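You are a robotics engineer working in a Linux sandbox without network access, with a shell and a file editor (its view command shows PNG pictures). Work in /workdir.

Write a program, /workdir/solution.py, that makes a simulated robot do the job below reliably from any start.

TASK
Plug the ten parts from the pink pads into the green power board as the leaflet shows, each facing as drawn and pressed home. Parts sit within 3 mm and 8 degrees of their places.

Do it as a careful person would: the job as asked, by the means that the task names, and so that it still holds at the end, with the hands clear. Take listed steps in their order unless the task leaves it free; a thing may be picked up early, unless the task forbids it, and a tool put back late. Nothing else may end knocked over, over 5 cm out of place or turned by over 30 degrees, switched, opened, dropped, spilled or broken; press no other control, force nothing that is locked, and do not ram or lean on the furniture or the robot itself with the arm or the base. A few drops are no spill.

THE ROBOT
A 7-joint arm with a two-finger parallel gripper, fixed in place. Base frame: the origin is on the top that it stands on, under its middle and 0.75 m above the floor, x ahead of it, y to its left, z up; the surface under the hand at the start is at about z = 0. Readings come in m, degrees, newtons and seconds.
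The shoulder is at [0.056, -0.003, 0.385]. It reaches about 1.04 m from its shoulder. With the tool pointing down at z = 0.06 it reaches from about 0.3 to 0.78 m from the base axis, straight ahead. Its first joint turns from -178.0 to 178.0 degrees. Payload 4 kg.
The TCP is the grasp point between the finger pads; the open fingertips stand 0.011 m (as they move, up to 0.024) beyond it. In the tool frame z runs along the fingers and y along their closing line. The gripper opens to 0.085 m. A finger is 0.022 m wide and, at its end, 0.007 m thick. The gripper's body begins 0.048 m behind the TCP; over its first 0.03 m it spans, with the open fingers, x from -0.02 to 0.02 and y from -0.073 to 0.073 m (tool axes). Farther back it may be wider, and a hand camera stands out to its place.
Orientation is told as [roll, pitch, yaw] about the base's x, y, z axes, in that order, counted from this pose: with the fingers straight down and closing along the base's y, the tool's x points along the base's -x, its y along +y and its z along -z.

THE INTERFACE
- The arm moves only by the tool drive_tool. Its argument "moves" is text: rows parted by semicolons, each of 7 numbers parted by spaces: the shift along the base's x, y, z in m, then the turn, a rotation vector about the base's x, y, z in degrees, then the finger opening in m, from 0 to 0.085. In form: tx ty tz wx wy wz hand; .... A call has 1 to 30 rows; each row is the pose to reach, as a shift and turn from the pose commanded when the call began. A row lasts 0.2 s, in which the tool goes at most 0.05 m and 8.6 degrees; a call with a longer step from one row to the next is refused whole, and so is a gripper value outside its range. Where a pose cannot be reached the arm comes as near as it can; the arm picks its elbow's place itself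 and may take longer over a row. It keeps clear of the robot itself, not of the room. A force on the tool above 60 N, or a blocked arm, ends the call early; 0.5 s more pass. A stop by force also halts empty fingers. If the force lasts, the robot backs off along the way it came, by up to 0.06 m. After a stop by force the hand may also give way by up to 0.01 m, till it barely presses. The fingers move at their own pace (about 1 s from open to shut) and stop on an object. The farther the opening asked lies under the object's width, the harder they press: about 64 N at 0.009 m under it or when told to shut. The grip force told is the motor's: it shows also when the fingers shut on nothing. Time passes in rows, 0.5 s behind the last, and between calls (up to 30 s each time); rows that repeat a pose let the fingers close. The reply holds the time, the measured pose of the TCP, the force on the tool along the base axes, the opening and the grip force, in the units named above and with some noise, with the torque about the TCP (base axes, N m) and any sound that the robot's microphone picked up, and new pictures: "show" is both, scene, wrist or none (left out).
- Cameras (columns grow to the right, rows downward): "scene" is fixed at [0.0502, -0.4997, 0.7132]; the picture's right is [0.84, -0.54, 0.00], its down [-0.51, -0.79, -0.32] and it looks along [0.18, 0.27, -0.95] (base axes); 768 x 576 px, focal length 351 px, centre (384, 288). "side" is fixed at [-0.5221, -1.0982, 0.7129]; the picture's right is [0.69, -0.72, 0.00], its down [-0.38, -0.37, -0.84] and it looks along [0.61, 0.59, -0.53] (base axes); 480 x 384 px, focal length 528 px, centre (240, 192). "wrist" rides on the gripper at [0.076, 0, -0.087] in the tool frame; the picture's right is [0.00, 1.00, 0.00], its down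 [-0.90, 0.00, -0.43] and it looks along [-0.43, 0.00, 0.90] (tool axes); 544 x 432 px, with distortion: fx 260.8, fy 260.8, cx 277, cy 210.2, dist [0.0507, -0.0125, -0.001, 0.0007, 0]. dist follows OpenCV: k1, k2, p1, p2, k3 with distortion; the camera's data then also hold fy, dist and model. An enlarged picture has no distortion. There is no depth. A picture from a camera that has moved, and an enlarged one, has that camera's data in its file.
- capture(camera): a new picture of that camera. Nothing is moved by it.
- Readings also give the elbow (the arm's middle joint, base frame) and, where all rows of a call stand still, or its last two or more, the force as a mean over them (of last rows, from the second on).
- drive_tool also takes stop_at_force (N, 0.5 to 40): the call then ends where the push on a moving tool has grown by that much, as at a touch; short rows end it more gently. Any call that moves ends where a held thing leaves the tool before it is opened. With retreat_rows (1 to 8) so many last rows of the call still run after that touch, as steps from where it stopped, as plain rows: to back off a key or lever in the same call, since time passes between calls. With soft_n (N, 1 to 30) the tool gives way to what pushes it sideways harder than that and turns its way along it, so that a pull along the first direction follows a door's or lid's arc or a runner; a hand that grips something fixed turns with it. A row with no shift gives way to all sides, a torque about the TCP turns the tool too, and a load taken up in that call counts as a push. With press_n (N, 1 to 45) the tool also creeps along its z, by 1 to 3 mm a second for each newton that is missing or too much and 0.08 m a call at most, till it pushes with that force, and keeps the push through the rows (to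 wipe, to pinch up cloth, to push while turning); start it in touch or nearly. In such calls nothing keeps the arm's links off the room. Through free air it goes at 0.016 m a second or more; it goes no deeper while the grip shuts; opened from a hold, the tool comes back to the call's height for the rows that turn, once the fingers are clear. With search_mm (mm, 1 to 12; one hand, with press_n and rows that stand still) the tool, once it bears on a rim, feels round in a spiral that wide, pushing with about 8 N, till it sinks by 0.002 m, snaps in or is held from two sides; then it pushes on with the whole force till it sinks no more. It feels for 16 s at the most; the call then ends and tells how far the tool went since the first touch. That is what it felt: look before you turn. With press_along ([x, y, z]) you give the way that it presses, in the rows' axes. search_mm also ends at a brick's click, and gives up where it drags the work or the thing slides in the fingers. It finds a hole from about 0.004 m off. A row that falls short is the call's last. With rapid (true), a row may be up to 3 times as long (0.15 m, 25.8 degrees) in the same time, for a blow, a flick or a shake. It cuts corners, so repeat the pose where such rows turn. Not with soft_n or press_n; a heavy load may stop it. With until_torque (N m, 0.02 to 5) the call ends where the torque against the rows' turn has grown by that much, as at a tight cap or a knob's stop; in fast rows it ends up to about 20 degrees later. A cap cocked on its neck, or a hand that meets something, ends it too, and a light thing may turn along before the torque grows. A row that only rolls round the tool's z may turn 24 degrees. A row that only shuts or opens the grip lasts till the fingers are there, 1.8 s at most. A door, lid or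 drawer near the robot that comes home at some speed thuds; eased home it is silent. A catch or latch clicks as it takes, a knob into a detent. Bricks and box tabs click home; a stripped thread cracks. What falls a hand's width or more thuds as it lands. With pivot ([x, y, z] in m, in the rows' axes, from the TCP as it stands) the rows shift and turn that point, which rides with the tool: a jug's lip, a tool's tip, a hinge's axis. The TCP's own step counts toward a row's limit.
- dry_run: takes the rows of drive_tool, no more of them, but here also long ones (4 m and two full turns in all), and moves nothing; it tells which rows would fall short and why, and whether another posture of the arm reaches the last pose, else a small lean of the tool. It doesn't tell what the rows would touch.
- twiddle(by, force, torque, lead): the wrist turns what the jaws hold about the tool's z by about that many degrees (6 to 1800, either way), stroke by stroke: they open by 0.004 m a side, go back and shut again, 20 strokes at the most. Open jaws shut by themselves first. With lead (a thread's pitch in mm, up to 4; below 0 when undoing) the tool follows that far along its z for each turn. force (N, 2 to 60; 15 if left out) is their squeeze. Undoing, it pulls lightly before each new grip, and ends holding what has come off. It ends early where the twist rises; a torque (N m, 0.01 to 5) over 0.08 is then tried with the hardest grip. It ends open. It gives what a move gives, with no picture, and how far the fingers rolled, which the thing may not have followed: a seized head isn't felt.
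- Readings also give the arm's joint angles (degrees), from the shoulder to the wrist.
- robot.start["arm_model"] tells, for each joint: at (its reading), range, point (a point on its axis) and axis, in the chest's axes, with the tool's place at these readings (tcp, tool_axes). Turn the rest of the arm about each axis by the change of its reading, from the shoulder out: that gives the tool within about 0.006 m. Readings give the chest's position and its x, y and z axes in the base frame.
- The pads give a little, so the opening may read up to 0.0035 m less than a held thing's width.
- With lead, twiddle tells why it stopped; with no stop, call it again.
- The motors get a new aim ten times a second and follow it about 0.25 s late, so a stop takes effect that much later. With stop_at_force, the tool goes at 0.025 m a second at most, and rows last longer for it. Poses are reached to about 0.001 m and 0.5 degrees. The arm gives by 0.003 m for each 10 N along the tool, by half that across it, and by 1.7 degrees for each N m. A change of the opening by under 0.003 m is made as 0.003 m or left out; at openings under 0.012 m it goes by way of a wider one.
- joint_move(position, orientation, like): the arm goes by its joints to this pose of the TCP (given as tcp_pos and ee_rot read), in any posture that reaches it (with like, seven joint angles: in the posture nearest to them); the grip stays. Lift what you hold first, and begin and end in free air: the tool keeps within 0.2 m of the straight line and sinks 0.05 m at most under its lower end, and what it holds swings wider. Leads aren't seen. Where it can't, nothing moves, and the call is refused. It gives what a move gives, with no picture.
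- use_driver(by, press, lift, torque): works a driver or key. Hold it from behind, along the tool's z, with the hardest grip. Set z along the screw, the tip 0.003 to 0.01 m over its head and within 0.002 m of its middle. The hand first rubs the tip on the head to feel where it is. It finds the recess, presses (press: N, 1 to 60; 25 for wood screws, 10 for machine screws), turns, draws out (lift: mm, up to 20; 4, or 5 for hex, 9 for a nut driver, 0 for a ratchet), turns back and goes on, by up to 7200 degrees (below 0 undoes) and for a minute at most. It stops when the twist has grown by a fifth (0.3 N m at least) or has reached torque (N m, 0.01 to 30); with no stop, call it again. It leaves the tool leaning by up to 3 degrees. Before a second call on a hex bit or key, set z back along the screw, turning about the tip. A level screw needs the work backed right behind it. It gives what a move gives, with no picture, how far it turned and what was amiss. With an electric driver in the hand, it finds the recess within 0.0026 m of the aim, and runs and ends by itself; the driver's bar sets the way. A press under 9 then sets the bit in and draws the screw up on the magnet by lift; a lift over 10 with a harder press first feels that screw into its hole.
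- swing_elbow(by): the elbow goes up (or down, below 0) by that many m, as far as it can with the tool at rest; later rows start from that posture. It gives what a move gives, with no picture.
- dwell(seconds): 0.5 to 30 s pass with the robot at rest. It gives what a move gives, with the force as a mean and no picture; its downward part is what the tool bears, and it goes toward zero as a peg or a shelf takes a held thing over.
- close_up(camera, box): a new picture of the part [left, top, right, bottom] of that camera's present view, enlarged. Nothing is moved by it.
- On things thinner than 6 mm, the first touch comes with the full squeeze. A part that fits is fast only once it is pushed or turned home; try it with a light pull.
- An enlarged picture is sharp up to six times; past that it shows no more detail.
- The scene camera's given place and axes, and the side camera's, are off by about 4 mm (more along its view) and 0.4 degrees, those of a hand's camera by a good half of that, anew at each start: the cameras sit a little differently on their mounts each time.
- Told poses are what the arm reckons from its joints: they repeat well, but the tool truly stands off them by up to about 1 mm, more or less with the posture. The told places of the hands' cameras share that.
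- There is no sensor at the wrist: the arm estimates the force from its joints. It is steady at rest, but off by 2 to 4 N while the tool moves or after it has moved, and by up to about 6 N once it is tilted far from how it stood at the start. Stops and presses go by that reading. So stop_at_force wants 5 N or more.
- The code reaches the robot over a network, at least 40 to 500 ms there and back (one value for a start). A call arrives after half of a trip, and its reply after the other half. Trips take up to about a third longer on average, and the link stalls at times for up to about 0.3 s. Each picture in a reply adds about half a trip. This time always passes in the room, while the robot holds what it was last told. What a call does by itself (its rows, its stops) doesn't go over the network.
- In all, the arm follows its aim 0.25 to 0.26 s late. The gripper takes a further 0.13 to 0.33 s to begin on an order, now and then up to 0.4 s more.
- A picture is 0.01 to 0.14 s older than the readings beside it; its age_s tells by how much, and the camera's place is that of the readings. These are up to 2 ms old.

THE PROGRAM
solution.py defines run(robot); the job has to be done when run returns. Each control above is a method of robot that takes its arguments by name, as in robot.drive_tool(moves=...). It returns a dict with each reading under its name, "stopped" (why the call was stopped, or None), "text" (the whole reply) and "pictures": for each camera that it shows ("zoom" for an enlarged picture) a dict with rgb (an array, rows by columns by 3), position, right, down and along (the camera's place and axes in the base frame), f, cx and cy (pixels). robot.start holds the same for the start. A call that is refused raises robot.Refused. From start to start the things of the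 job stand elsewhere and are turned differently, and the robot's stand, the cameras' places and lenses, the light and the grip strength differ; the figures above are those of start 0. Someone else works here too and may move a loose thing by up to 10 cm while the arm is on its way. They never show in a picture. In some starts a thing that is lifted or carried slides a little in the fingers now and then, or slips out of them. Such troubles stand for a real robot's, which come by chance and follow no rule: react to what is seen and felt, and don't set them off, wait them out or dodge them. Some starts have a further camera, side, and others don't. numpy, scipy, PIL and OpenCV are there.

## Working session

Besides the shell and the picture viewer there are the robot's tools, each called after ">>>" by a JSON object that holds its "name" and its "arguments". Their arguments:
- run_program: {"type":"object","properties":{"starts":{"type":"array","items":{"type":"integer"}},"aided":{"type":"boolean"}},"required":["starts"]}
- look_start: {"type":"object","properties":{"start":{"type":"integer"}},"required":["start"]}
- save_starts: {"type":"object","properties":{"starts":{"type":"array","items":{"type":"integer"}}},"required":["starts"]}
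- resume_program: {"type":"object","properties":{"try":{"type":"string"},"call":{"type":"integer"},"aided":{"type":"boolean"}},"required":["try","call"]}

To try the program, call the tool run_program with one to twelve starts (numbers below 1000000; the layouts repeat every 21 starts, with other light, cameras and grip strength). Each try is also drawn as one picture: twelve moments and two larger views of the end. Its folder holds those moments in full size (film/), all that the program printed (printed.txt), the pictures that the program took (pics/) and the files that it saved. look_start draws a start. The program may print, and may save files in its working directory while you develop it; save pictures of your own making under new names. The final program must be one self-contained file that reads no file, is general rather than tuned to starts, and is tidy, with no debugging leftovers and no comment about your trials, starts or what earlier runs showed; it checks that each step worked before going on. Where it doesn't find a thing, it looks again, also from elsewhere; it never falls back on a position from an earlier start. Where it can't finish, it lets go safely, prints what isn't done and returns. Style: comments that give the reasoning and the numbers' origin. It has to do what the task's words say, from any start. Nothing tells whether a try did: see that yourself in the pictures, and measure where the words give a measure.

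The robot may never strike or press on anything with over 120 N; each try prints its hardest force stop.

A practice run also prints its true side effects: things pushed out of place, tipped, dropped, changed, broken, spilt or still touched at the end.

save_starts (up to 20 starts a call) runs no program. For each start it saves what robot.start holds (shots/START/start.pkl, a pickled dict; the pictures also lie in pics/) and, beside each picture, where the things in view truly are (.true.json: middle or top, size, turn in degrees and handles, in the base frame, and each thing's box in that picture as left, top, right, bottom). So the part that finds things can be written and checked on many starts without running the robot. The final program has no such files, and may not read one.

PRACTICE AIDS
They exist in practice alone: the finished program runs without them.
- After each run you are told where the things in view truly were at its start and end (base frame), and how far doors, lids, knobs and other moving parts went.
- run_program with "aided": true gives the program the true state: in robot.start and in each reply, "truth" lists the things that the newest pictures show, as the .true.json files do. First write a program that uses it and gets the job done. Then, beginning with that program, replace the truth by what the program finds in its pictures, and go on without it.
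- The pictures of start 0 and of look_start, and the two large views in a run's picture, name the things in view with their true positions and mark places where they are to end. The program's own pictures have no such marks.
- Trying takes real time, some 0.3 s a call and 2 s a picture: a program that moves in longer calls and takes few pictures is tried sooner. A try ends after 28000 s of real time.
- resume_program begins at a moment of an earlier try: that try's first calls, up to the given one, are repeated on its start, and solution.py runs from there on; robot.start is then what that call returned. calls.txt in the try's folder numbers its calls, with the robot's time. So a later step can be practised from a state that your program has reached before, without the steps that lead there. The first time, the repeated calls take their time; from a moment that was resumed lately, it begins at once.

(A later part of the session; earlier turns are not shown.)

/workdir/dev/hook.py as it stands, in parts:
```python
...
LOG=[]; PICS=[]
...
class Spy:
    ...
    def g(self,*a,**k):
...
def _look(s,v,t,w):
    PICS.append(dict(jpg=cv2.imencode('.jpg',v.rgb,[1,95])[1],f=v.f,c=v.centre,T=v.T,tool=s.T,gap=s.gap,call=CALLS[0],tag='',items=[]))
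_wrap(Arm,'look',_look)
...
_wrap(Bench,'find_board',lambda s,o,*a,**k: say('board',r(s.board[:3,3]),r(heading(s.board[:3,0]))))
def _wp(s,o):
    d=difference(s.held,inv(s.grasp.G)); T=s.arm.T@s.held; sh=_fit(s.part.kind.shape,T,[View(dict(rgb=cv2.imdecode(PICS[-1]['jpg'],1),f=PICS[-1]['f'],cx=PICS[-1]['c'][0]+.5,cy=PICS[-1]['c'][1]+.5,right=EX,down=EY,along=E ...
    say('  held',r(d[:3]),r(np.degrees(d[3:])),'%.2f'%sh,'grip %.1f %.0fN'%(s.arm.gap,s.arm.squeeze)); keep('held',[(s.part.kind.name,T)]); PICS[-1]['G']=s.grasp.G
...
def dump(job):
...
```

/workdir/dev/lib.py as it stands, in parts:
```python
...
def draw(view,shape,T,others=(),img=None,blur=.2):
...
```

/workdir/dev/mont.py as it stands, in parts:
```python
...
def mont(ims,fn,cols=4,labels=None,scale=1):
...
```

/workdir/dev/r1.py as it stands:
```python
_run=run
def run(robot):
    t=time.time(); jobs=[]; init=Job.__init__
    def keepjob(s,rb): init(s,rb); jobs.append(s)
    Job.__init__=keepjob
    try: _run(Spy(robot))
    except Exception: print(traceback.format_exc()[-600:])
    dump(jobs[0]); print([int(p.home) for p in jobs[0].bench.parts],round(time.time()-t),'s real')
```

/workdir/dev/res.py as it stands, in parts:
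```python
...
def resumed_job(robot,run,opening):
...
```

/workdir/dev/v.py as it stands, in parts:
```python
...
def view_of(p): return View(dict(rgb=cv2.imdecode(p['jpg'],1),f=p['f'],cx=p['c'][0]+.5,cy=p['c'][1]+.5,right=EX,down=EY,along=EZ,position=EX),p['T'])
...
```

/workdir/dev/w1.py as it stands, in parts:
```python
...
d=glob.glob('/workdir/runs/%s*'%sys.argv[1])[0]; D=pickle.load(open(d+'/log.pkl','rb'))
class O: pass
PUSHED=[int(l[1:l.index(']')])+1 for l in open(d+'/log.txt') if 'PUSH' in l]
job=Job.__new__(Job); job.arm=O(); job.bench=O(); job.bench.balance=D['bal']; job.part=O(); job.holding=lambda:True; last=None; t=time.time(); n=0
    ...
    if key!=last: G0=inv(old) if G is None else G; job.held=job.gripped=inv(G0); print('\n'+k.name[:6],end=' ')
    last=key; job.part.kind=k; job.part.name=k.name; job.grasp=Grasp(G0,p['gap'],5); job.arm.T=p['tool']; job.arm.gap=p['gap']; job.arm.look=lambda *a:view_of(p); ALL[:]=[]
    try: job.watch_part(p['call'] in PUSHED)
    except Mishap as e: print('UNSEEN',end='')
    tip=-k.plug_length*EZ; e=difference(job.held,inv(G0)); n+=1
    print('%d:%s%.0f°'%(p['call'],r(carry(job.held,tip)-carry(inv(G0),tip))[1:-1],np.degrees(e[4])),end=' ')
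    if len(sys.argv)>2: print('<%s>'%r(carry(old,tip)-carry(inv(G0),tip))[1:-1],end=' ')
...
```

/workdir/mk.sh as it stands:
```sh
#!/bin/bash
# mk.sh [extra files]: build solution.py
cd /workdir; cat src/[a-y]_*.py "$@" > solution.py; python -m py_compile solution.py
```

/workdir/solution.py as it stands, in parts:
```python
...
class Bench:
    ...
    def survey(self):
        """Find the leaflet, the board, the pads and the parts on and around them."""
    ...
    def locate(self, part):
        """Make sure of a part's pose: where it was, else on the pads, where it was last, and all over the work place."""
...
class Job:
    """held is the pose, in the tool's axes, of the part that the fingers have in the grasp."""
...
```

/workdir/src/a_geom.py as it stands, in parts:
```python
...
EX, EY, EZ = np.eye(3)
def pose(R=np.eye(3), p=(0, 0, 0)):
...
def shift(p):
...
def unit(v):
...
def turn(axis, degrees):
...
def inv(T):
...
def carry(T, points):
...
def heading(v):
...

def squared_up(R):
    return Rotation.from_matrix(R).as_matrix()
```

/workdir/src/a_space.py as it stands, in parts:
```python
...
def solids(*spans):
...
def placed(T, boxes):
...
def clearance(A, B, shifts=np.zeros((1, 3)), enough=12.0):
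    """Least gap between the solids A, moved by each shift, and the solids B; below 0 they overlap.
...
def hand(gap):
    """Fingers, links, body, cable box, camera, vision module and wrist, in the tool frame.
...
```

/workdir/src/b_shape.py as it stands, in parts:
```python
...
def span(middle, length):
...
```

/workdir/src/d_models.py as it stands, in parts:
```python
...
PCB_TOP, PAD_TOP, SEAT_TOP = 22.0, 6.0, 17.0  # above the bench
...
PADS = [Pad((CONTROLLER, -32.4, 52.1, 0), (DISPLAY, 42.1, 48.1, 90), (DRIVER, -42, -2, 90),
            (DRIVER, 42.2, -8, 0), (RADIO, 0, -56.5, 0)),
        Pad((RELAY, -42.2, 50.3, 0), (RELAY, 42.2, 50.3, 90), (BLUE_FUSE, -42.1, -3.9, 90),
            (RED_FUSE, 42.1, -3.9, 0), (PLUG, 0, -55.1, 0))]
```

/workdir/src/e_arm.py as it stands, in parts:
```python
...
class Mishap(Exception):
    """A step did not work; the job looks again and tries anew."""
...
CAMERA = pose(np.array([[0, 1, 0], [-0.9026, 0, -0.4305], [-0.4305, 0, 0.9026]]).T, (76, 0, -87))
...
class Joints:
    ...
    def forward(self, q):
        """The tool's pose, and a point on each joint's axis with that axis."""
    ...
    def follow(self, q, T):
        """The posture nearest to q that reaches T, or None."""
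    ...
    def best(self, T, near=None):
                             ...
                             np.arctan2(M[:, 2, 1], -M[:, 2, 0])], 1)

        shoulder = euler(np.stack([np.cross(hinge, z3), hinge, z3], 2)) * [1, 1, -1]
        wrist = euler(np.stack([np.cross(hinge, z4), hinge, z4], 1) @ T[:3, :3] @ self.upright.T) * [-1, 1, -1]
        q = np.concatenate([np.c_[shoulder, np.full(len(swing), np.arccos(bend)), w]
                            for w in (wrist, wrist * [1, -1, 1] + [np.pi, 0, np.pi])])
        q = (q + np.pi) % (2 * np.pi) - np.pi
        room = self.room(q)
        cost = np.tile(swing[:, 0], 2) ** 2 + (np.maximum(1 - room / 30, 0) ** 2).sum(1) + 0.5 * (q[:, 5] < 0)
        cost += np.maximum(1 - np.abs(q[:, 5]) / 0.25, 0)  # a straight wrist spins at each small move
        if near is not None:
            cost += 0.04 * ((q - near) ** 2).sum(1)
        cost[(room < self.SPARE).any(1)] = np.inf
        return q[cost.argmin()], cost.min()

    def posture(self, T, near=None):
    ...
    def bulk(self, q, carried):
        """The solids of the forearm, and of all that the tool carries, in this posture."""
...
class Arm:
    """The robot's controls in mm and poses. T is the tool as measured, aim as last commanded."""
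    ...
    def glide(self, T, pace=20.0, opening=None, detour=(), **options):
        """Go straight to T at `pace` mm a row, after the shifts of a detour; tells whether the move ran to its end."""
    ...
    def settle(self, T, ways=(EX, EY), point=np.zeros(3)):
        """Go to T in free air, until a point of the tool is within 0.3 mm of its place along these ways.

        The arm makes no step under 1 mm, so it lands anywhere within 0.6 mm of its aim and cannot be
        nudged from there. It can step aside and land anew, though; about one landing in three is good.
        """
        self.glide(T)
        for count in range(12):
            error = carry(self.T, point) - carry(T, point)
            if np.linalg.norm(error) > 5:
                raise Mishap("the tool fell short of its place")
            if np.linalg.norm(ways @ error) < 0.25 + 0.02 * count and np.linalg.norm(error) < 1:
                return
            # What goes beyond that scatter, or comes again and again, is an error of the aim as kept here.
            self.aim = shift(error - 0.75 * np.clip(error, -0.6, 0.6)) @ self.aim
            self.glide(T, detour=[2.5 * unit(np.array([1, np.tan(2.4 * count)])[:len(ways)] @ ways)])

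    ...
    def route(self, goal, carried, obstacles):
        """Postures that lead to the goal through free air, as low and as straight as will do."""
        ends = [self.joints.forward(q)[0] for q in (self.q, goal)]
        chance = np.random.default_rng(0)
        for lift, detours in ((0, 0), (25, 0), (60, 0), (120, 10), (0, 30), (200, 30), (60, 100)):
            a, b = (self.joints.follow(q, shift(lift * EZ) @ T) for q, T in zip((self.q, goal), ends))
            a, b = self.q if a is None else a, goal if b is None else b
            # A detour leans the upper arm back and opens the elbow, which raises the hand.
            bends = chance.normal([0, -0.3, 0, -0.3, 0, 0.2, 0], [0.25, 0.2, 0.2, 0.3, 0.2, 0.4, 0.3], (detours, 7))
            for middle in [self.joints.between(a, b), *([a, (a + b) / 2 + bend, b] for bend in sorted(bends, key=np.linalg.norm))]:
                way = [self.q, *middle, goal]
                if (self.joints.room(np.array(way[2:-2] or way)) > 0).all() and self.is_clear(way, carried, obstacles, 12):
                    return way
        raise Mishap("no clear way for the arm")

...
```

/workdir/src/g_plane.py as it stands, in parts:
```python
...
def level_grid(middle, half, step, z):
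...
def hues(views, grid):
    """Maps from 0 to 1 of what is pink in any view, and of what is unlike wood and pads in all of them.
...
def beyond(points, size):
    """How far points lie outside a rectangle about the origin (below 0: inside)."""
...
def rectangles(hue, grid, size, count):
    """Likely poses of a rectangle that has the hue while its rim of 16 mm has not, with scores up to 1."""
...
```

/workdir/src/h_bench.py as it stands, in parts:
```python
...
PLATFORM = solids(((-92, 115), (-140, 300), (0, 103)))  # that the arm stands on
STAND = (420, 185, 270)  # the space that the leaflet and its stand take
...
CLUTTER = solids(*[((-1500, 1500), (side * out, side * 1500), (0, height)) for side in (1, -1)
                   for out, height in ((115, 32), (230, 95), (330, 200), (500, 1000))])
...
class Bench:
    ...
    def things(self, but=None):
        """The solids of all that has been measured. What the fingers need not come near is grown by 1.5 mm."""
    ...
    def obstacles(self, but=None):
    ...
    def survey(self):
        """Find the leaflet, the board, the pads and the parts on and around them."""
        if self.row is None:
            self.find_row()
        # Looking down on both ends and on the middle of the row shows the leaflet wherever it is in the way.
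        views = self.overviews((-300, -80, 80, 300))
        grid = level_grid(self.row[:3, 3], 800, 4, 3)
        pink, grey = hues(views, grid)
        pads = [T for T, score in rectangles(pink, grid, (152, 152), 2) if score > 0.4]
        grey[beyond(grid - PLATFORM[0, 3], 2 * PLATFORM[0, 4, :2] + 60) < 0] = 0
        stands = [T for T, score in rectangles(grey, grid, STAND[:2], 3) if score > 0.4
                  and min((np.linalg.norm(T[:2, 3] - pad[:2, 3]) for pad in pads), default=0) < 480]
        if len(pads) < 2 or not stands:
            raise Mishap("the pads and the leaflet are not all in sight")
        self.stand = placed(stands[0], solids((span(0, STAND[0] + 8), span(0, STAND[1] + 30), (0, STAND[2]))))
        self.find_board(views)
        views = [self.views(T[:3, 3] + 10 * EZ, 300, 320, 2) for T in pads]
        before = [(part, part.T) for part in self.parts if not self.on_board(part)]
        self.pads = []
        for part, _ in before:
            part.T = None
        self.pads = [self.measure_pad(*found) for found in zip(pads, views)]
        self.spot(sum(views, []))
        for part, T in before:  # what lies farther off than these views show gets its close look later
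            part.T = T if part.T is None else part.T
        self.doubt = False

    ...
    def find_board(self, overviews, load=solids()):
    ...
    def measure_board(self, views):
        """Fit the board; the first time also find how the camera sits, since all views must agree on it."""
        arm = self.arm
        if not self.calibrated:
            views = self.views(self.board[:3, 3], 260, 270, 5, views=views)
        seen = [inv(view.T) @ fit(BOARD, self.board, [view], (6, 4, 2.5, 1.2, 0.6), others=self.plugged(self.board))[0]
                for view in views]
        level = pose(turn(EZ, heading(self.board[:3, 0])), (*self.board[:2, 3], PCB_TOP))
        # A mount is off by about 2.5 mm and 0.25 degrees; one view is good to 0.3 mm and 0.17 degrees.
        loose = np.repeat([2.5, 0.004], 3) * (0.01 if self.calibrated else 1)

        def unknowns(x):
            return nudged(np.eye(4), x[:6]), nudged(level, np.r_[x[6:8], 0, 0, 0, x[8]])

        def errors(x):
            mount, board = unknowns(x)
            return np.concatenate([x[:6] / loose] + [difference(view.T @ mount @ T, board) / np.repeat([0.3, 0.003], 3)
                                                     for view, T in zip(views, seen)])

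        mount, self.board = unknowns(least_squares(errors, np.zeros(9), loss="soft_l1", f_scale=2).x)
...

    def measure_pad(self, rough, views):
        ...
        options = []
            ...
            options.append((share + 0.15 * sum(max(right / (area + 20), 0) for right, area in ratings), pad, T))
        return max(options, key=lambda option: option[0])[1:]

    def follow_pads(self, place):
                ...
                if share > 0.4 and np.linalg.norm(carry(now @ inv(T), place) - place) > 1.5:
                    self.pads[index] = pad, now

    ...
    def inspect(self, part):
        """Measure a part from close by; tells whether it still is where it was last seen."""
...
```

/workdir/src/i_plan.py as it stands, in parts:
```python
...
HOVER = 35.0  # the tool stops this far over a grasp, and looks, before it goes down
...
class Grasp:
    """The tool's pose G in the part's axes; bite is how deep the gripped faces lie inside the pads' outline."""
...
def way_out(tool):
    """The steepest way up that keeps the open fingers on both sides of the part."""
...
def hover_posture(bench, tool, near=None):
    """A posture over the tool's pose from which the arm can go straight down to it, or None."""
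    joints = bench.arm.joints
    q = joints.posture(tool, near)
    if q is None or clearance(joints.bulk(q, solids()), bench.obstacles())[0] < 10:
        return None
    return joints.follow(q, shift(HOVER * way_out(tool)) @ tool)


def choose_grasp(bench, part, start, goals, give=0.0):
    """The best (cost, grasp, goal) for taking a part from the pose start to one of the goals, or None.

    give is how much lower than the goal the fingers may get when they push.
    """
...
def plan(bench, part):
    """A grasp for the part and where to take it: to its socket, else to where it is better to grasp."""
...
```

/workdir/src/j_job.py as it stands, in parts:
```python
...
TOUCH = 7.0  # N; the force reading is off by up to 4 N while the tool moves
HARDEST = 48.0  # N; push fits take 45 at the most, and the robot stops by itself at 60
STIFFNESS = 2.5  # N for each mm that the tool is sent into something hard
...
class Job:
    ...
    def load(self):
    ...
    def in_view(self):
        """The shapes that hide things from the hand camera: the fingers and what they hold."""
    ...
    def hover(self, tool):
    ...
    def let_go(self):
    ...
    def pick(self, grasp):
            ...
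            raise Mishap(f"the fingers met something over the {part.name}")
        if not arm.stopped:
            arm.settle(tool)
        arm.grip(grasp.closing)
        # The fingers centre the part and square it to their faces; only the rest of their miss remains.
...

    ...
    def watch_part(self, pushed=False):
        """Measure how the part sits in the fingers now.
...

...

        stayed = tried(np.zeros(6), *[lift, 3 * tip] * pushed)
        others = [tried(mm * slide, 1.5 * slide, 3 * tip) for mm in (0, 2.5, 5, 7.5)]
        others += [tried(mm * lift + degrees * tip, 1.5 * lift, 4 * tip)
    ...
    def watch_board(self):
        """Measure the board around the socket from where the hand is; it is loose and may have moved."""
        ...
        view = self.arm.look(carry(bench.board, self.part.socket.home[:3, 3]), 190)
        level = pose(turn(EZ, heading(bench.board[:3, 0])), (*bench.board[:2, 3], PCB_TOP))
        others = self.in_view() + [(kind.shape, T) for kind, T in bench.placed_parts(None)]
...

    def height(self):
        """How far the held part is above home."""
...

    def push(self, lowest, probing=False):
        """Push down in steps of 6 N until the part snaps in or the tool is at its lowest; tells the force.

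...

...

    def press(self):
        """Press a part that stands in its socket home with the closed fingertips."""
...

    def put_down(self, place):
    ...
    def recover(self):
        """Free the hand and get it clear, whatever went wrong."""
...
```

```bash
cd /workdir && sed -i 's/for mm in (0, 2.5, 5, 7.5)\]/for mm in np.arange(0, self.grasp.bite + 2.5, 2.5)]/' src/j_job.py && python - <<'E'
s=open('dev/w1.py').read()
s=s.replace("Grasp(G0,p['gap'],5)","Grasp(G0,p['gap'],float(os.environ.get('BITE',5)))").replace("    tip=-k.plug","    if str(p['call']) in sys.argv[3:]: IM.append(draw(view_of(p),k.shape,p['tool']@job.held,job.in_view()[:1]))\n    tip=-k.plug").replace("class O: pass","IM=[]\nclass O: pass",1)+"if IM: mont(IM,'pics/m1.png',3)\n"
open('dev/w1.py','w').write(s)
E
BITE=12 python dev/w1.py 021 1 129 183 211 217 221 132 | grep "termin\|red"
```

```text
red fu 125:0.0,-0.2,-0.00° <-0.0,-0.0,-0.0> 129:0.2,-0.2,5.30° <4.9,-0.2,9.1> 132:0.3,-0.3,5.3-0° <-10.0,-0.0,6.5> 
termin 180:0.0,-0.2,0.00° <0.0,-0.0,-0.0> 183:0.0,-0.2,0.10° <0.0,-0.2,-0.1> 211:0.1,0.1,7.1-4° <4.4,0.1,14.1> 217:-0.4,0.0,6.8-4° <5.7,0.1,17.9> 221:0.5,-0.4,11.6-3° <6.0,0.1,17.6> 
```

View /workdir/pics/m1.png

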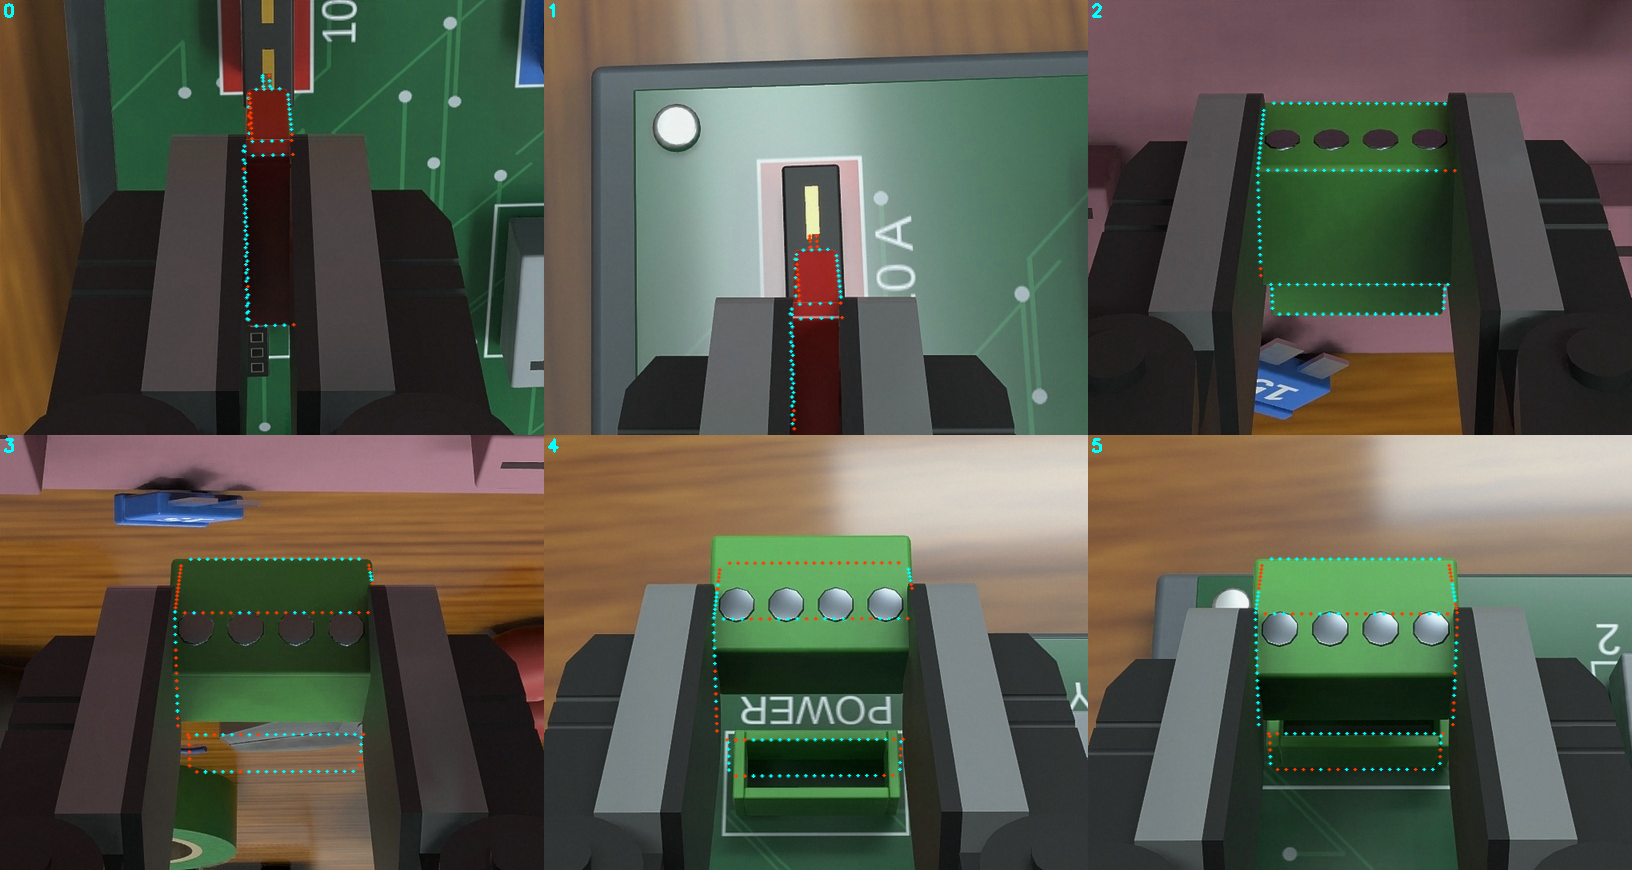

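```bash
cd /workdir && python - <<'E'
s=open('dev/w1.py').read()
s=s.replace("    print('%d:%s%.0f°'","    f=min(ALL,key=lambda s:np.abs(s.T-p['tool']@job.held).max())\n    if os.environ.get('SH'): print('%.2f/%.2f'%(f.share,f.match),end=' '); continue\n    print('%d:%s%.0f°'")
open('dev/w1.py','w').write(s)
E
SH=1 BITE=12 python dev/w1.py 021; SH=1 python dev/w1.py 030
```

```text
driver 0.65/-0.28 0.66/-0.29 0.68/-0.30 
radio 0.58/-0.26 
relay 0.72/-0.05 
red fu 0.56/-0.43 0.63/-0.53 0.56/0.36 
termin 0.76/0.22 0.74/0.73 0.48/0.22 0.48/-0.08 0.53/0.10 
blue f 0.83/0.03 
 0.08766239030020577

contro 0.74/0.92 0.71/0.85 0.74/0.96 
displa 0.68/0.29 0.69/0.22 0.66/0.17 0.66/0.18 0.66/0.18 0.68/0.13 0.67/0.16 0.68/0.17 0.69/0.14 
driver 0.66/-0.26 0.66/-0.37 0.67/-0.33 
driver 0.65/-0.58 0.66/-0.55 0.60/-0.60 
radio 0.61/-0.38 0.61/-0.42 0.52/0.77 0.52/0.63 0.48/0.67 0.51/0.61 0.53/0.69 0.50/0.66 0.48/0.70 0.53/0.69 0.50/0.71 0.55/0.74 0.50/0.76 0.53/0.69 0.52/0.73 0.51/0.71 0.51/0.77 0.52/0.72 0.54/0.78 
radio 0.67/0.94 0.69/-0.03 0.64/-0.07 
relay 0.67/0.61 
relay 0.74/0.84 0.68/-0.08 0.49/-0.09 
relay 0.72/0.08 0.71/0.01 0.71/0.01 
blue f 0.84/0.61 
blue f 0.77/0.25 0.73/-0.10 0.78/-0.37 
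red fu 0.74/0.23 0.73/-0.38 0.74/-0.38 0.73/-0.24 0.77/-0.41 0.77/-0.23 0.77/-0.30 0.75/-0.15 0.76/-0.18 0.73/-0.27 0.76/-0.30 
termin 0.80/0.38 0.83/0.56 0.77/0.54 0.75/0.62 0.76/0.57 
 0.09631018140422765
```

```bash
cd /workdir && python - <<'E'
s=open('src/j_job.py').read()
a=s.index("    def push("); b=s.index("    def press(")
s=s[:a]+'''    def push(self, lowest):
        """Push down in steps of 6 N until the part snaps in or the tool is at its lowest; tells the force.

        The mouths of the holes are about 2 mm deep. Held pins that are not 1 mm in at 20 N stand on the
        rim, and those that are not through at 32 N are wedged; more force would only turn the part in the fingers.
        """
        arm, force = self.arm, 0
        arm.snapped = False
        while not (arm.snapped or force > HARDEST or arm.T[2, 3] < lowest):
            if not arm.glide(shift(-2.4 * EZ) @ arm.aim, 1.2):
                break
            force = STIFFNESS * (arm.T[2, 3] - arm.aim[2, 3])
            if self.held is not None and force > np.interp(self.part.kind.plug_length - self.height(),
                                                           (-2, -1, 0.8, 1, 2, 2.4), (8, 18, 18, 30, 32, HARDEST)):
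                break
        arm.glide(shift((arm.T[2, 3] - arm.aim[2, 3]) * EZ) @ arm.aim, 3)
        self.part.snapped = arm.snapped
        return force

    def insert(self, facing):
        """Bring the held part's pins into the socket, push it home and let go."""
        arm, bench, part, length = self.arm, self.bench, self.part, self.part.kind.plug_length

        def tool(height=0.0):
            return shift(height * EZ) @ bench.board @ part.socket.home @ facing @ inv(self.held)

        self.watch_part()
        self.hover(tool())
        self.watch_board()
        self.watch_part()
        arm.glide(tool(length + 8), 6)
        # The holes catch pins that are up to 0.8 mm off. One camera tells least well how far things
        # are, so after a miss try nearer and farther first.
        for along, across in ((0, 0), (0, 0), (0.8, 0), (-0.8, 0), (0, 0.8), (0, -0.8), (1.6, 0), (-1.6, 0)):
            self.watch_board()
            self.watch_part()
            if clearance(placed(tool(), hand(self.grasp.width)), bench.things())[0] < 0:
                raise Mishap(f"the {part.name} has slid too far in the fingers")
            sight = unit((arm.T[:3, :3] @ (CAMERA[:3, 3] - 24 * EZ)) * [1, 1, 0])
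            over, force = shift(along * sight + across * np.cross(EZ, sight)) @ tool(length + 1.8), 0
            if arm.glide(over, 2.4, stop_at_force=TOUCH):
                arm.settle(over, point=carry(self.held, -length * EZ))
                force = self.push(tool(-3)[2, 3])
            if not part.snapped:
                self.watch_part(pushed=True)
            # Half way in, it is more than the grip can push and is left to be pressed. If a light pull
            # does not free it, it is fast already.
            if (part.snapped or force > 25 and 1.5 < self.height() < length - 2.4
                    or not arm.glide(shift((length + 8 - self.height()) * EZ) @ arm.T, 2, stop_at_force=TOUCH + 3)):
                return self.let_go()
        raise Mishap(f"the pins of the {part.name} do not find the socket")

'''+s[b:]
s=s.replace('''        if not arm.stopped:
            arm.settle(tool)
''','''        if not arm.stopped:
            arm.settle(tool, [out])
''')
open('src/j_job.py','w').write(s)
s=open('src/e_arm.py').read()
s=s.replace('''        self.glide(T)
        for count in range(12):
            error = carry(self.T, point) - carry(T, point)
            if np.linalg.norm(error) > 5:
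''','''        if not np.allclose(T, self.aim):
            self.glide(T)
        drift = np.zeros(3)
        for count in range(12):
            error = carry(self.T, point) - carry(T, point)
            if np.linalg.norm(error + drift) > 4:
''').replace('''            self.aim = shift(error - 0.75 * np.clip(error, -0.6, 0.6)) @ self.aim
''','''            error -= 0.75 * np.clip(error, -0.6, 0.6)
            self.aim, drift = shift(error) @ self.aim, drift + error
''')
open('src/e_arm.py','w').write(s)
s=open('src/i_plan.py').read()
a=s.index("    joints = bench.arm.joints\n    q = joints.posture(tool, near)"); b=s.index("def choose_grasp")
s=s[:a]+'''    joints = bench.arm.joints
    for q in (joints.posture(tool, wish) for wish in (near, None)):
        if q is not None and clearance(joints.bulk(q, solids()), bench.obstacles())[0] >= 10:
            q = joints.follow(q, shift(HOVER * way_out(tool)) @ tool)
            if q is not None:
                return q
    return None


'''+s[b:]
open('src/i_plan.py','w').write(s)
s=open('dev/hook.py').read()
s=s.replace("tool=s.T,gap","tool=s.T,q=s.q,gap").replace("def _wp(s,o):","def _wp(s,o,**k):")
open('dev/hook.py','w').write(s)
E
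cat > dev/g1.py <<'E'
exec(open('/workdir/dev/v.py').read().split("if __name__")[0])
def offline(run):
    d=glob.glob('/workdir/runs/%s*'%run)[0]; s=int(d.split('start')[1]); D=pickle.load(open(d+'/log.pkl','rb'))
    class R: pass
    rr=R(); rr.start=pickle.load(open(f'/workdir/shots/{s%21}/start.pkl','rb')); arm=Arm(rr); arm.camera=D['cam']; b=Bench(arm)
    b.board=D['board']; b.pads=[(PADS[i],T) for i,T in D['pads']]; b.stand=D['stand']; b.row=D['row']; b.balance=D['bal']; b.clutter=placed(b.row,CLUTTER); b.calibrated=True
    for p,(T,h) in zip(b.parts,D['parts']): p.T,p.home=T,h
    return b,D
def pic(D,c): return min(D['P'],key=lambda p:abs(p['call']-c))
E
cat > dev/g2.py <<'E'
exec(open('/workdir/dev/g1.py').read())
b,D=offline('030'); print([T[:3,3] for _,T in b.pads], b.stand[0])
p=b.parts[8]; p.home=False; p.T=pic(D,822)['items'][0][1]; q=b.parts[9]; q.home=False; q.T=pic(D,973)['items'][0][1]
arm=b.arm; g,goal,_=plan(b,p); tool=p.T@g.G; print(g.width,tool)
for c in(821,822,823):
    P=pic(D,c); arm.q=arm.joints.posture(P['tool']); print(P['call'],np.degrees(arm.q),P['tool'][:3,3],P['gap'])
h=hover_posture(b,tool,arm.q); print(np.degrees(h)); car=hand(g.opening)
print([clearance(arm.joints.bulk(x,car),b.obstacles())[0] for x in(arm.q,h)])
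t=time.time(); print(len(arm.route(h,car,b.obstacles())),time.time()-t)
E
python dev/g2.py; grep -n "82[0-9]\]\|83[0-5]\]" runs/030*/log.txt | cut -c1-150; cat runs/030*/printed.txt
```

```text
[array([  44.43, -216.95,   -0.71]), array([  56.3 , -646.64,   -1.02])] [[  -0.01    1.      0.  ]
 [  -1.     -0.01    0.  ]
 [   0.      0.      1.  ]
 [-213.    104.    135.  ]
 [ 214.    107.5   135.  ]]
19.1 [[   1.     -0.01    0.     51.94]
 [  -0.01   -1.      0.   -688.48]
 [   0.     -0.     -1.     44.31]
 [   0.      0.      0.      1.  ]]
822 [-74.37  60.41  -0.01  73.04  37.67  48.83 -36.43] [  89.7 -630.3  102.2] 28.0
822 [-74.37  60.41  -0.01  73.04  37.67  48.83 -36.43] [  89.7 -630.3  102.2] 28.0
823 [-74.37  60.41  -0.01  73.04  37.67  48.83 -36.43] [  89.7 -630.3  102.2] 28.0
[-92.41  72.33  -5.3   41.22   5.37  66.65  87.89]
[np.float64(12.0), np.float64(12.0)]
5 0.015924453735351562
283:[822] inspect red fuse (10 A) True 0.83/0.74 [52.0,-688.5,16.4]
284:[823]   pad 0.67 [0.2,0.6,0.1]
285:[823] PLAN red fuse (10 A) at [52.0,-688.5,16.4] tilt0 dir w5.2 bite8.6 ax1 lean 0/0 camdn tip [0.0,0.0,3.9]
286:[824]    grip 13.2 -> 12.9 0N F [-1.0,3.0,-0.3]
287:[824] !! travel Mishap no clear way for the arm
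288:[824] !! pick Mishap no clear way for the arm
289:[826] recovered
290:[834] recovered
the pins of the radio (RADIO) do not find the socket; looking again
the place is out of reach; looking again
the fingers did not close on the blue fuse (15 A) as they should; looking again
no clear way for the arm; looking again
the pads and the leaflet are not all in sight; looking again
All ten parts are plugged in.
[1, 1, 1, 1, 1, 1, 1, 1, 1, 1] 1769 s real
```

```bash
cd /workdir && cat > dev/g3.py <<'E'
exec(open('/workdir/dev/g1.py').read())
b,D=offline('030'); W=[p for p in D['P'] if p['T'][2,3]>400]; G=[]
for p in W:
    if not G or p['call']-G[-1][-1]['call']>12: G.append([])
    G[-1].append(p)
ims=[]
for g in G:
    views=[view_of(p) for p in g]; grid=level_grid(b.row[:3,3],800,4,3); pink,grey=hues(views,grid)
    grey[beyond(grid - PLATFORM[0, 3], 2 * PLATFORM[0, 4, :2] + 60) < 0] = 0
    print([p['call'] for p in g],[(T[:2,3].round(),round(float(s),2)) for T,s in rectangles(grey,grid,STAND[:2],3)])
    ims.append(np.uint8(np.dstack([np.maximum(pink,grey),grey,grey])*255)[::-1])
mont(ims[:6],'pics/m1.png',3)
E
python dev/g3.py
```

```text
[2, 4, 6, 8] [(array([  19., -968.]), 0.59), (array([  19., -816.]), 0.36), (array([  19., -324.]), 0.35)]
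[442, 444, 446, 448] [(array([  23., -972.]), 0.64), (array([   23., -1124.]), 0.35), (array([  23., -820.]), 0.35)]
[477, 479, 481, 483] [(array([  23., -972.]), 0.65), (array([-193., -552.]), 0.36), (array([   23., -1124.]), 0.35)]
[747, 749, 751, 753] [(array([  23., -972.]), 0.65), (array([  23., -820.]), 0.36), (array([   23., -1124.]), 0.36)]
[828, 830, 832, 837, 839, 841] [(array([-193., -376.]), 0.37), (array([  31., -972.]), 0.34), (array([247., 336.]), 0.34)]
[1032, 1034] [(array([  27., -972.]), 0.42), (array([  23., -328.]), 0.37), (array([-333.,  -96.]), 0.37)]
```

View /workdir/pics/m1.png

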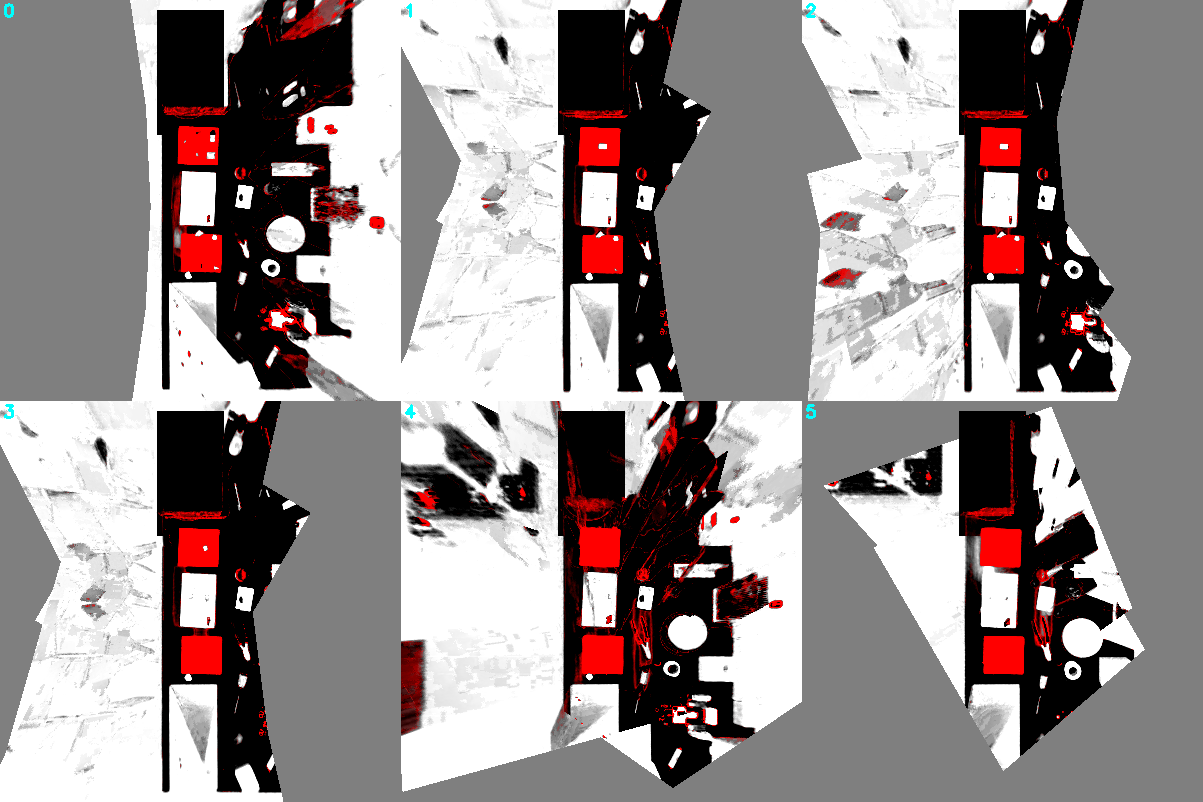

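```bash
cd /workdir && cat > dev/g2.py <<'E'
exec(open('/workdir/dev/g1.py').read())
b,D=offline('030')
views=[view_of(pic(D,c)) for c in(747,749,751,753)]; grid=level_grid(b.row[:3,3],800,4,3); pink,grey=hues(views,grid)
b.stand=placed(rectangles(grey,grid,STAND[:2],1)[0][0], solids((span(0, STAND[0] + 8), span(0, STAND[1] + 30), (0, STAND[2]))))
p=b.parts[8]; p.home=False; p.T=pic(D,822)['items'][0][1]; q=b.parts[9]; q.home=False; q.T=pic(D,973)['items'][0][1]
arm=b.arm; g,goal,_=plan(b,p); tool=p.T@g.G; print(g.width,tool,b.stand[0,3])
P=pic(D,823); arm.q=arm.joints.posture(P['tool']); print(np.degrees(arm.q))
h=hover_posture(b,tool,arm.q); print(np.degrees(h)); car=hand(g.opening)
print([[round(float(clearance(x[None],b.obstacles())[0])) for x in arm.joints.bulk(x,car)] for x in(arm.q,h)])
t=time.time(); print(len(arm.route(h,car,b.obstacles())),time.time()-t)
E
python dev/g2.py 2>&1 | tail -12
```

```text
 [   0.      0.     -1.     44.38]
 [   0.      0.      0.      1.  ]] [  23. -972.  135.]
[-74.37  60.41  -0.01  73.04  37.67  48.83 -36.43]
[-82.93  73.08  26.13  42.06 153.03 -69.    10.64]
[[12, 12, 12, 12, 12, 12, 12, 12, 12, 12, 12, 12, 12, 12], [12, 12, 12, 12, 12, 12, 12, 12, 12, 10, 12, 12, 12, 12]]
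Traceback (most recent call last):
  File "/workdir/dev/g2.py", line 10, in <module>
    t=time.time(); print(len(arm.route(h,car,b.obstacles())),time.time()-t)
                             ~~~~~~~~~^^^^^^^^^^^^^^^^^^^^^
  File "/workdir/src/e_arm.py", line 227, in route
    raise Mishap("no clear way for the arm")
Mishap: no clear way for the arm
```

```bash
cd /workdir && python - <<'E'
s=open('src/e_arm.py').read()
a=s.index("        for lift, detours in ((0, 0)"); b=s.index("            # A detour leans")
s=s[:a]+'''        # There is more room higher up, and nearer to the robot.
        for lift, inward, detours in ((0, 0, 0), (25, 0, 0), (60, 0, 0), (120, 0, 10), (120, 0.25, 10),
                                      (200, 0.4, 10), (0, 0, 30), (200, 0, 30), (200, 0.3, 60), (60, 0, 100)):
            a, b = (self.joints.follow(q, shift(lift * EZ - inward * T[:3, 3] * [1, 1, 0]) @ T)
                    for q, T in zip((self.q, goal), ends))
            a, b = self.q if a is None else a, goal if b is None else b
'''+s[b:]
s=s.replace(".sum(1) + 0.5 * (q[:, 5] < 0)",".sum(1) + (q[:, 5] < 0)")
open('src/e_arm.py','w').write(s)
s=open('src/h_bench.py').read()
a=s.index("        stands = [T for T, score in rectangles(grey"); b=s.index("        self.find_board(views)\n")
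s=s[:a]+'''        # The stand scores about 0.6, patches of floor and the board up to 0.4. Once it is known, it is only followed.
        known = bool(self.pads)
        stands = [T for T, score in rectangles(grey, grid, STAND[:2], 3) if score > 0.4 + 0.1 * known
                  and min((np.linalg.norm(T[:2, 3] - pad[:2, 3]) for pad in pads), default=0) < 480]
        if len(pads) < 2 or not (stands or known):
            raise Mishap("the pads and the leaflet are not all in sight")
        if stands:
            self.stand = placed(stands[0], solids((span(0, STAND[0] + 8), span(0, STAND[1] + 30), (0, STAND[2]))))
'''+s[b:]
s=s.replace('''        return max(options, key=lambda option: option[0])[1:]
''','''        _, pad, T = max(options, key=lambda option: option[0])
        return pad, levelled(T, 0)
''').replace("self.pads[index] = pad, now","self.pads[index] = pad, levelled(now, 0)")
s=s.replace("level = pose(turn(EZ, heading(self.board[:3, 0])), (*self.board[:2, 3], PCB_TOP))","level = levelled(self.board, PCB_TOP)")
open('src/h_bench.py','w').write(s)
s=open('src/j_job.py').read()
s=s.replace("level = pose(turn(EZ, heading(bench.board[:3, 0])), (*bench.board[:2, 3], PCB_TOP))","level = levelled(bench.board, PCB_TOP)")
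open('src/j_job.py','w').write(s)
s=open('src/a_geom.py').read()
s=s.replace('''def squared_up(R):''','''def levelled(T, z):
    return pose(turn(EZ, heading(T[:3, 0])), (*T[:2, 3], z))


def squared_up(R):''')
open('src/a_geom.py','w').write(s)
E
cat >> dev/g2.py <<'E'
h=np.radians([-82.93,73.08,26.13,42.06,153.03,-69.,10.64]); t=time.time(); w=arm.route(h,car,b.obstacles()); print(time.time()-t,[arm.joints.forward(q)[0][:3,3].round() for q in w])
E
python dev/g2.py 2>&1 | tail -5
```

```text
[-74.37  60.41  -0.01  73.04  37.67  48.83 -36.43]
[ -78.83   69.61   32.22   53.78  -35.47   59.58 -162.59]
[[12, 12, 12, 12, 12, 12, 12, 12, 12, 12, 12, 12, 12, 12], [12, 12, 12, 12, 12, 12, 12, 12, 12, 12, 12, 12, 12, 12]]
5 0.017989158630371094
0.20270299911499023 [array([  90., -630.,  102.]), array([  67., -473.,  222.]), array([  56., -486.,  206.]), array([  46., -502.,  199.]), array([  39., -516.,  199.]), array([  52., -688.,   79.])]
```

```bash
cd /workdir && cat > dev/ex14.py <<'E'
def run(robot):
    job=resumed_job(robot,'030_start2',27.1); arm=job.arm; b=job.bench; D=pickle.load(open('/workdir/runs/030_start2/log.pkl','rb'))
    b.stand=placed(pose(turn(EZ,90),(23,-972,0)),solids((span(0,428),span(0,215),(0,270)))); b.pads=[(p,levelled(T,0)) for p,T in b.pads]
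    for q in b.parts[7:]: q.home=False; q.T=None
    p=job.part=b.parts[7]; place=p.T=[v for v in D['P'] if v['call']==724][0]['items'][0][1]
    for k in range(7):
        try:
            b.inspect(p); g,goal,direct=plan(b,p); job.pick(g); job.watch_part(); job.put_down(pose(turn(EZ,7),(0,0,0))@shift(-place[:3,3]*0)@place if 0 else place)
        except Mishap as e: job.recover()
    dump(job); print('\n'.join(l[:130] for l in LOG if 'PLAN' in l or 'held' in l or '!!' in l or 'grip 10' in l))
E
./mk.sh dev/hook.py dev/res.py dev/ex14.py
```

```text
(no output)
```

>>> {"name": "resume_program", "arguments": {"try": "030_start2", "call": 724}}

```text
start 2: the program crashed; ended at 1271 s after 155 calls; force stops 0; side effects: none; picture: runs/036_start2/film.png
truly, at the start (base frame, m): power board middle [0.042, -0.427, 0.016], turned -92.0 degrees; controller module middle [0.097, -0.186, 0.018], turned -92.0 degrees; display module middle [0.09, -0.26, 0.018], turned -2.0 degrees; driver module middle [0.043, -0.175, 0.022], turned -2.0 degrees; driver module middle [0.034, -0.259, 0.022], turned -92.0 degrees; radio module middle [-0.013, -0.215, 0.03], turned -92.0 degrees; relay middle [0.043, -0.567, 0.013], turned 135.0 degrees; relay middle [0.106, -0.689, 0.025], turned -1.0 degrees; red blade fuse middle [0.052, -0.688, 0.02], turned -91.0 degrees; blue blade fuse middle [0.108, -0.579, 0.008], turned -1.0 degrees; terminal plug middle [0.004, -0.733, 0.009], turned 124.0 degrees; relay pad middle [0.057, -0.646, 0.009], turned -91.0 degrees; pin header offcut middle [0.176, -0.361, 0.001], turned -110.0 degrees; module pad middle [0.044, -0.217, 0.011], turned -92.0 degrees; lamp circuit board middle [0.225, -0.42, 0.011], turned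 -99.0 degrees; pliers middle [0.208, -0.583, 0.008], turned -73.0 degrees
truly, at the end (base frame, m): power board middle [0.042, -0.427, 0.016], turned -92.0 degrees; controller module middle [0.075, -0.366, 0.032], turned -92.0 degrees; display module middle [0.017, -0.365, 0.032], turned -93.0 degrees; driver module middle [0.014, -0.418, 0.035], turned -92.0 degrees; driver module middle [0.074, -0.421, 0.035], turned -92.0 degrees; radio module middle [0.089, -0.224, 0.009], turned 73.0 degrees; relay middle [0.065, -0.456, 0.033], turned -82.0 degrees; relay middle [0.001, -0.46, 0.039], turned -93.0 degrees; red blade fuse middle [0.052, -0.688, 0.02], turned -91.0 degrees; blue blade fuse middle [0.047, -0.233, 0.008], turned -145.0 degrees; terminal plug middle [0.004, -0.733, 0.009], turned 124.0 degrees; module pad middle [0.044, -0.217, 0.011], turned -92.0 degrees; solder reel middle [0.215, -0.325, 0.011], turned -90.0 degrees; board brush middle [0.197, -0.014, 0.005], turned -82.0 degrees; soldering iron cord middle [0.309, -0.18, 0.007]; lamp circuit board middle [0.225, -0.42, 0.011], turned -99.0 degrees
truly, parts that move: brass wool slides from 0 (shut) to 12 (open) mm: -0 at the start, -0 to -0 on the way, -0 at the end
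Traceback (most recent call last):
  File "solution.py", line 1954, in run
    b.inspect(p); g,goal,direct=plan(b,p); job.pick(g); job.watch_part(); job.put_down(pose(turn(EZ,7),(0,0,0))@shift(-place[:3,3]*0)@place if 0 else place)
    ~~~~~~~~~^^^
  File "solution.py", line 1862, in g
    try: out=f(self,*a,**k)
             ~^^^^^^^^^^^^^
  File "solution.py", line 1309, in inspect
    part.last, others = carry(rough, kind.shape.middle), self.shapes(part)
                        ~~~~~^^^^^^^^^^^^^^^^^^^^^^^^^^
  File "solution.py", line 50, in carry
    return np.asarray(points, float) @ T[:3, :3].T + T[:3, 3]
                                       ~^^^^^^^^
TypeError: 'NoneType' object is not subscriptable
```

```bash
cd /workdir && ./mk.sh && wc -l solution.py && cat > dev/ex14.py <<'E'
def run(robot):
    job=Job(Spy(robot)); b=job.bench; b.survey(); p=job.part=b.parts[7]
    for k in range(7):
        try:
            b.locate(p); place=p.T; g,goal,direct=plan(b,p); job.pick(g); job.watch_part(); job.put_down(place if direct else goal)
        except Mishap as e: job.recover()
    dump(job); print('\n'.join(l[:130] for l in LOG if 'PLAN' in l or 'held' in l or '!!' in l or 'grip 10' in l))
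E
./mk.sh dev/hook.py dev/ex14.py
```

```text
1839 solution.py
```

>>> {"name": "run_program", "arguments": {"starts": [2]}}

```text
start 2: the program ran to its end; ended at 408 s after 252 calls; force stops 0; side effects: none; picture: runs/037_start2/film.png
truly, at the start (base frame, m): power board middle [0.042, -0.427, 0.016], turned -92.0 degrees; controller module middle [0.097, -0.186, 0.018], turned -92.0 degrees; display module middle [0.09, -0.26, 0.018], turned -2.0 degrees; driver module middle [0.043, -0.175, 0.022], turned -2.0 degrees; driver module middle [0.034, -0.259, 0.022], turned -92.0 degrees; radio module middle [-0.013, -0.215, 0.03], turned -92.0 degrees; relay middle [0.043, -0.567, 0.013], turned 135.0 degrees; relay middle [0.106, -0.689, 0.025], turned -1.0 degrees; red blade fuse middle [0.052, -0.688, 0.02], turned -91.0 degrees; blue blade fuse middle [0.108, -0.579, 0.008], turned -1.0 degrees; terminal plug middle [0.004, -0.733, 0.009], turned 124.0 degrees; relay pad middle [0.057, -0.646, 0.009], turned -91.0 degrees; pin header offcut middle [0.176, -0.361, 0.001], turned -110.0 degrees; module pad middle [0.044, -0.217, 0.011], turned -92.0 degrees; lamp circuit board middle [0.225, -0.42, 0.011], turned -99.0 degrees; pliers middle [0.208, -0.583, 0.008], turned -73.0 degrees
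truly, at the end (base frame, m): power board middle [0.004, -0.413, 0.016], turned -93.0 degrees; controller module middle [0.097, -0.186, 0.018], turned -92.0 degrees; display module middle [0.091, -0.26, 0.018], turned -2.0 degrees; driver module middle [0.043, -0.175, 0.022], turned -2.0 degrees; driver module middle [0.035, -0.259, 0.022], turned -92.0 degrees; radio module middle [-0.014, -0.215, 0.03], turned -92.0 degrees; relay middle [0.043, -0.567, 0.013], turned 135.0 degrees; relay middle [0.106, -0.689, 0.025], turned -1.0 degrees; red blade fuse middle [0.052, -0.688, 0.02], turned -91.0 degrees; blue blade fuse middle [0.066, -0.215, 0.008], turned -89.0 degrees; terminal plug middle [0.004, -0.733, 0.009], turned 124.0 degrees; module pad middle [0.044, -0.217, 0.011], turned -92.0 degrees; yellow wire offcut middle [0.212, -0.212, 0.001]; pin header offcut middle [0.176, -0.361, 0.001], turned -110.0 degrees; solder reel middle [0.215, -0.325, 0.011], turned -90.0 degrees; board brush middle [0.197, -0.014, 0.005], turned -82.0 degrees
[39] PLAN blue fuse (15 A) at [108.6,-576.8,8.2] tilt88 TWO w19.1 bite2.8 ax0 lean 22/24 camup tip [0.0,-2.1,19.7]
[50]    grip 10.1 -> 19.2 37N F [-1.2,-0.2,0.9]
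[53]   held [0.0,-0.1,0.2] [0.3,0.4,-0.4] 0.81 grip 19.2 37N
[59]   held [0.0,-0.1,0.2] [0.2,0.2,-0.3] 0.84 grip 19.2 37N
[79] PLAN blue fuse (15 A) at [70.1,-217.2,8.2] tilt87 dir w19.1 bite2.6 ax0 lean 37/50 camup tip [0.0,5.4,4.4]
[86]    grip 10.1 -> 19.2 38N F [1.0,-1.4,1.2]
[89]   held [-0.2,-0.1,-0.1] [0.2,0.2,-0.3] 0.69 grip 19.2 38N
[91]   held [-0.2,-0.1,-0.1] [0.1,-0.0,-0.2] 0.69 grip 19.2 38N
[105] PLAN blue fuse (15 A) at [69.9,-216.9,7.8] tilt87 dir w19.1 bite2.6 ax0 lean 37/50 camup tip [0.0,-5.4,4.4]
[115]    grip 10.1 -> 19.2 39N F [1.3,-2.9,0.6]
[118]   held [-0.5,-0.1,-0.1] [0.1,0.2,-0.2] 0.66 grip 19.2 39N
[120]   held [-0.5,-0.1,-0.1] [0.1,0.3,-0.2] 0.68 grip 19.2 39N
[132] PLAN blue fuse (15 A) at [69.7,-216.8,8.0] tilt87 dir w19.1 bite2.6 ax0 lean 37/50 camup tip [0.0,5.4,4.4]
[147]    grip 10.1 -> 19.2 39N F [-0.3,-1.4,0.1]
[150]   held [-0.1,-0.1,0.0] [0.1,0.3,-0.3] 0.70 grip 19.2 39N
[152]   held [-0.1,-0.1,0.0] [0.1,-0.1,-0.2] 0.67 grip 19.2 40N
[167] PLAN blue fuse (15 A) at [69.7,-215.8,7.7] tilt87 dir w19.1 bite2.6 ax0 lean 37/50 camup tip [0.0,-5.4,4.4]
[178]    grip 10.1 -> 19.2 40N F [2.3,-2.7,0.5]
[181]   held [-0.3,-0.1,-0.1] [0.1,0.0,-0.2] 0.67 grip 19.2 40N
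[183]   held [-0.3,-0.1,-0.1] [0.1,0.0,-0.2] 0.68 grip 19.2 40N
[198] PLAN blue fuse (15 A) at [69.2,-215.1,7.7] tilt87 dir w19.1 bite2.3 ax0 lean 37/50 camup tip [0.0,-5.6,4.6]
[209]    grip 10.1 -> 19.2 38N F [0.7,-1.4,0.3]
[212]   held [-0.5,-0.1,-0.1] [0.1,-0.2,-0.3] 0.66 grip 19.2 39N
[214]   held [-0.6,-0.1,-0.1] [0.1,0.1,-0.3] 0.68 grip 19.2 38N
[226] PLAN blue fuse (15 A) at [69.1,-214.7,7.9] tilt87 dir w19.1 bite2.6 ax0 lean 37/50 camup tip [0.0,5.4,4.4]
[242]    grip 10.1 -> 19.2 40N F [1.9,-2.5,0.9]
[245]   held [-0.1,-0.1,-0.2] [0.0,0.7,-0.1] 0.70 grip 19.2 39N
[247]   held [-0.1,-0.1,-0.2] [-0.1,0.2,0.1] 0.65 grip 19.2 39N
```

```bash
cd /workdir && cat > lg.sh <<'E'
#!/bin/bash
# lg.sh RUN : compact log
cd /workdir; grep -v "glide\|grip .* -> \|done$\|  board \|  pad \|  held \|shows_home .* True\|spot missing \[\]" runs/$1*/log.txt | sed 's/ ([A-Z0-9 ]*)//; s/ tip .*//; s/  */ /g' | cut -c1-${2:-170}
E
chmod +x lg.sh; ./mk.sh dev/hook.py dev/r1.py
```

```text
(no output)
```

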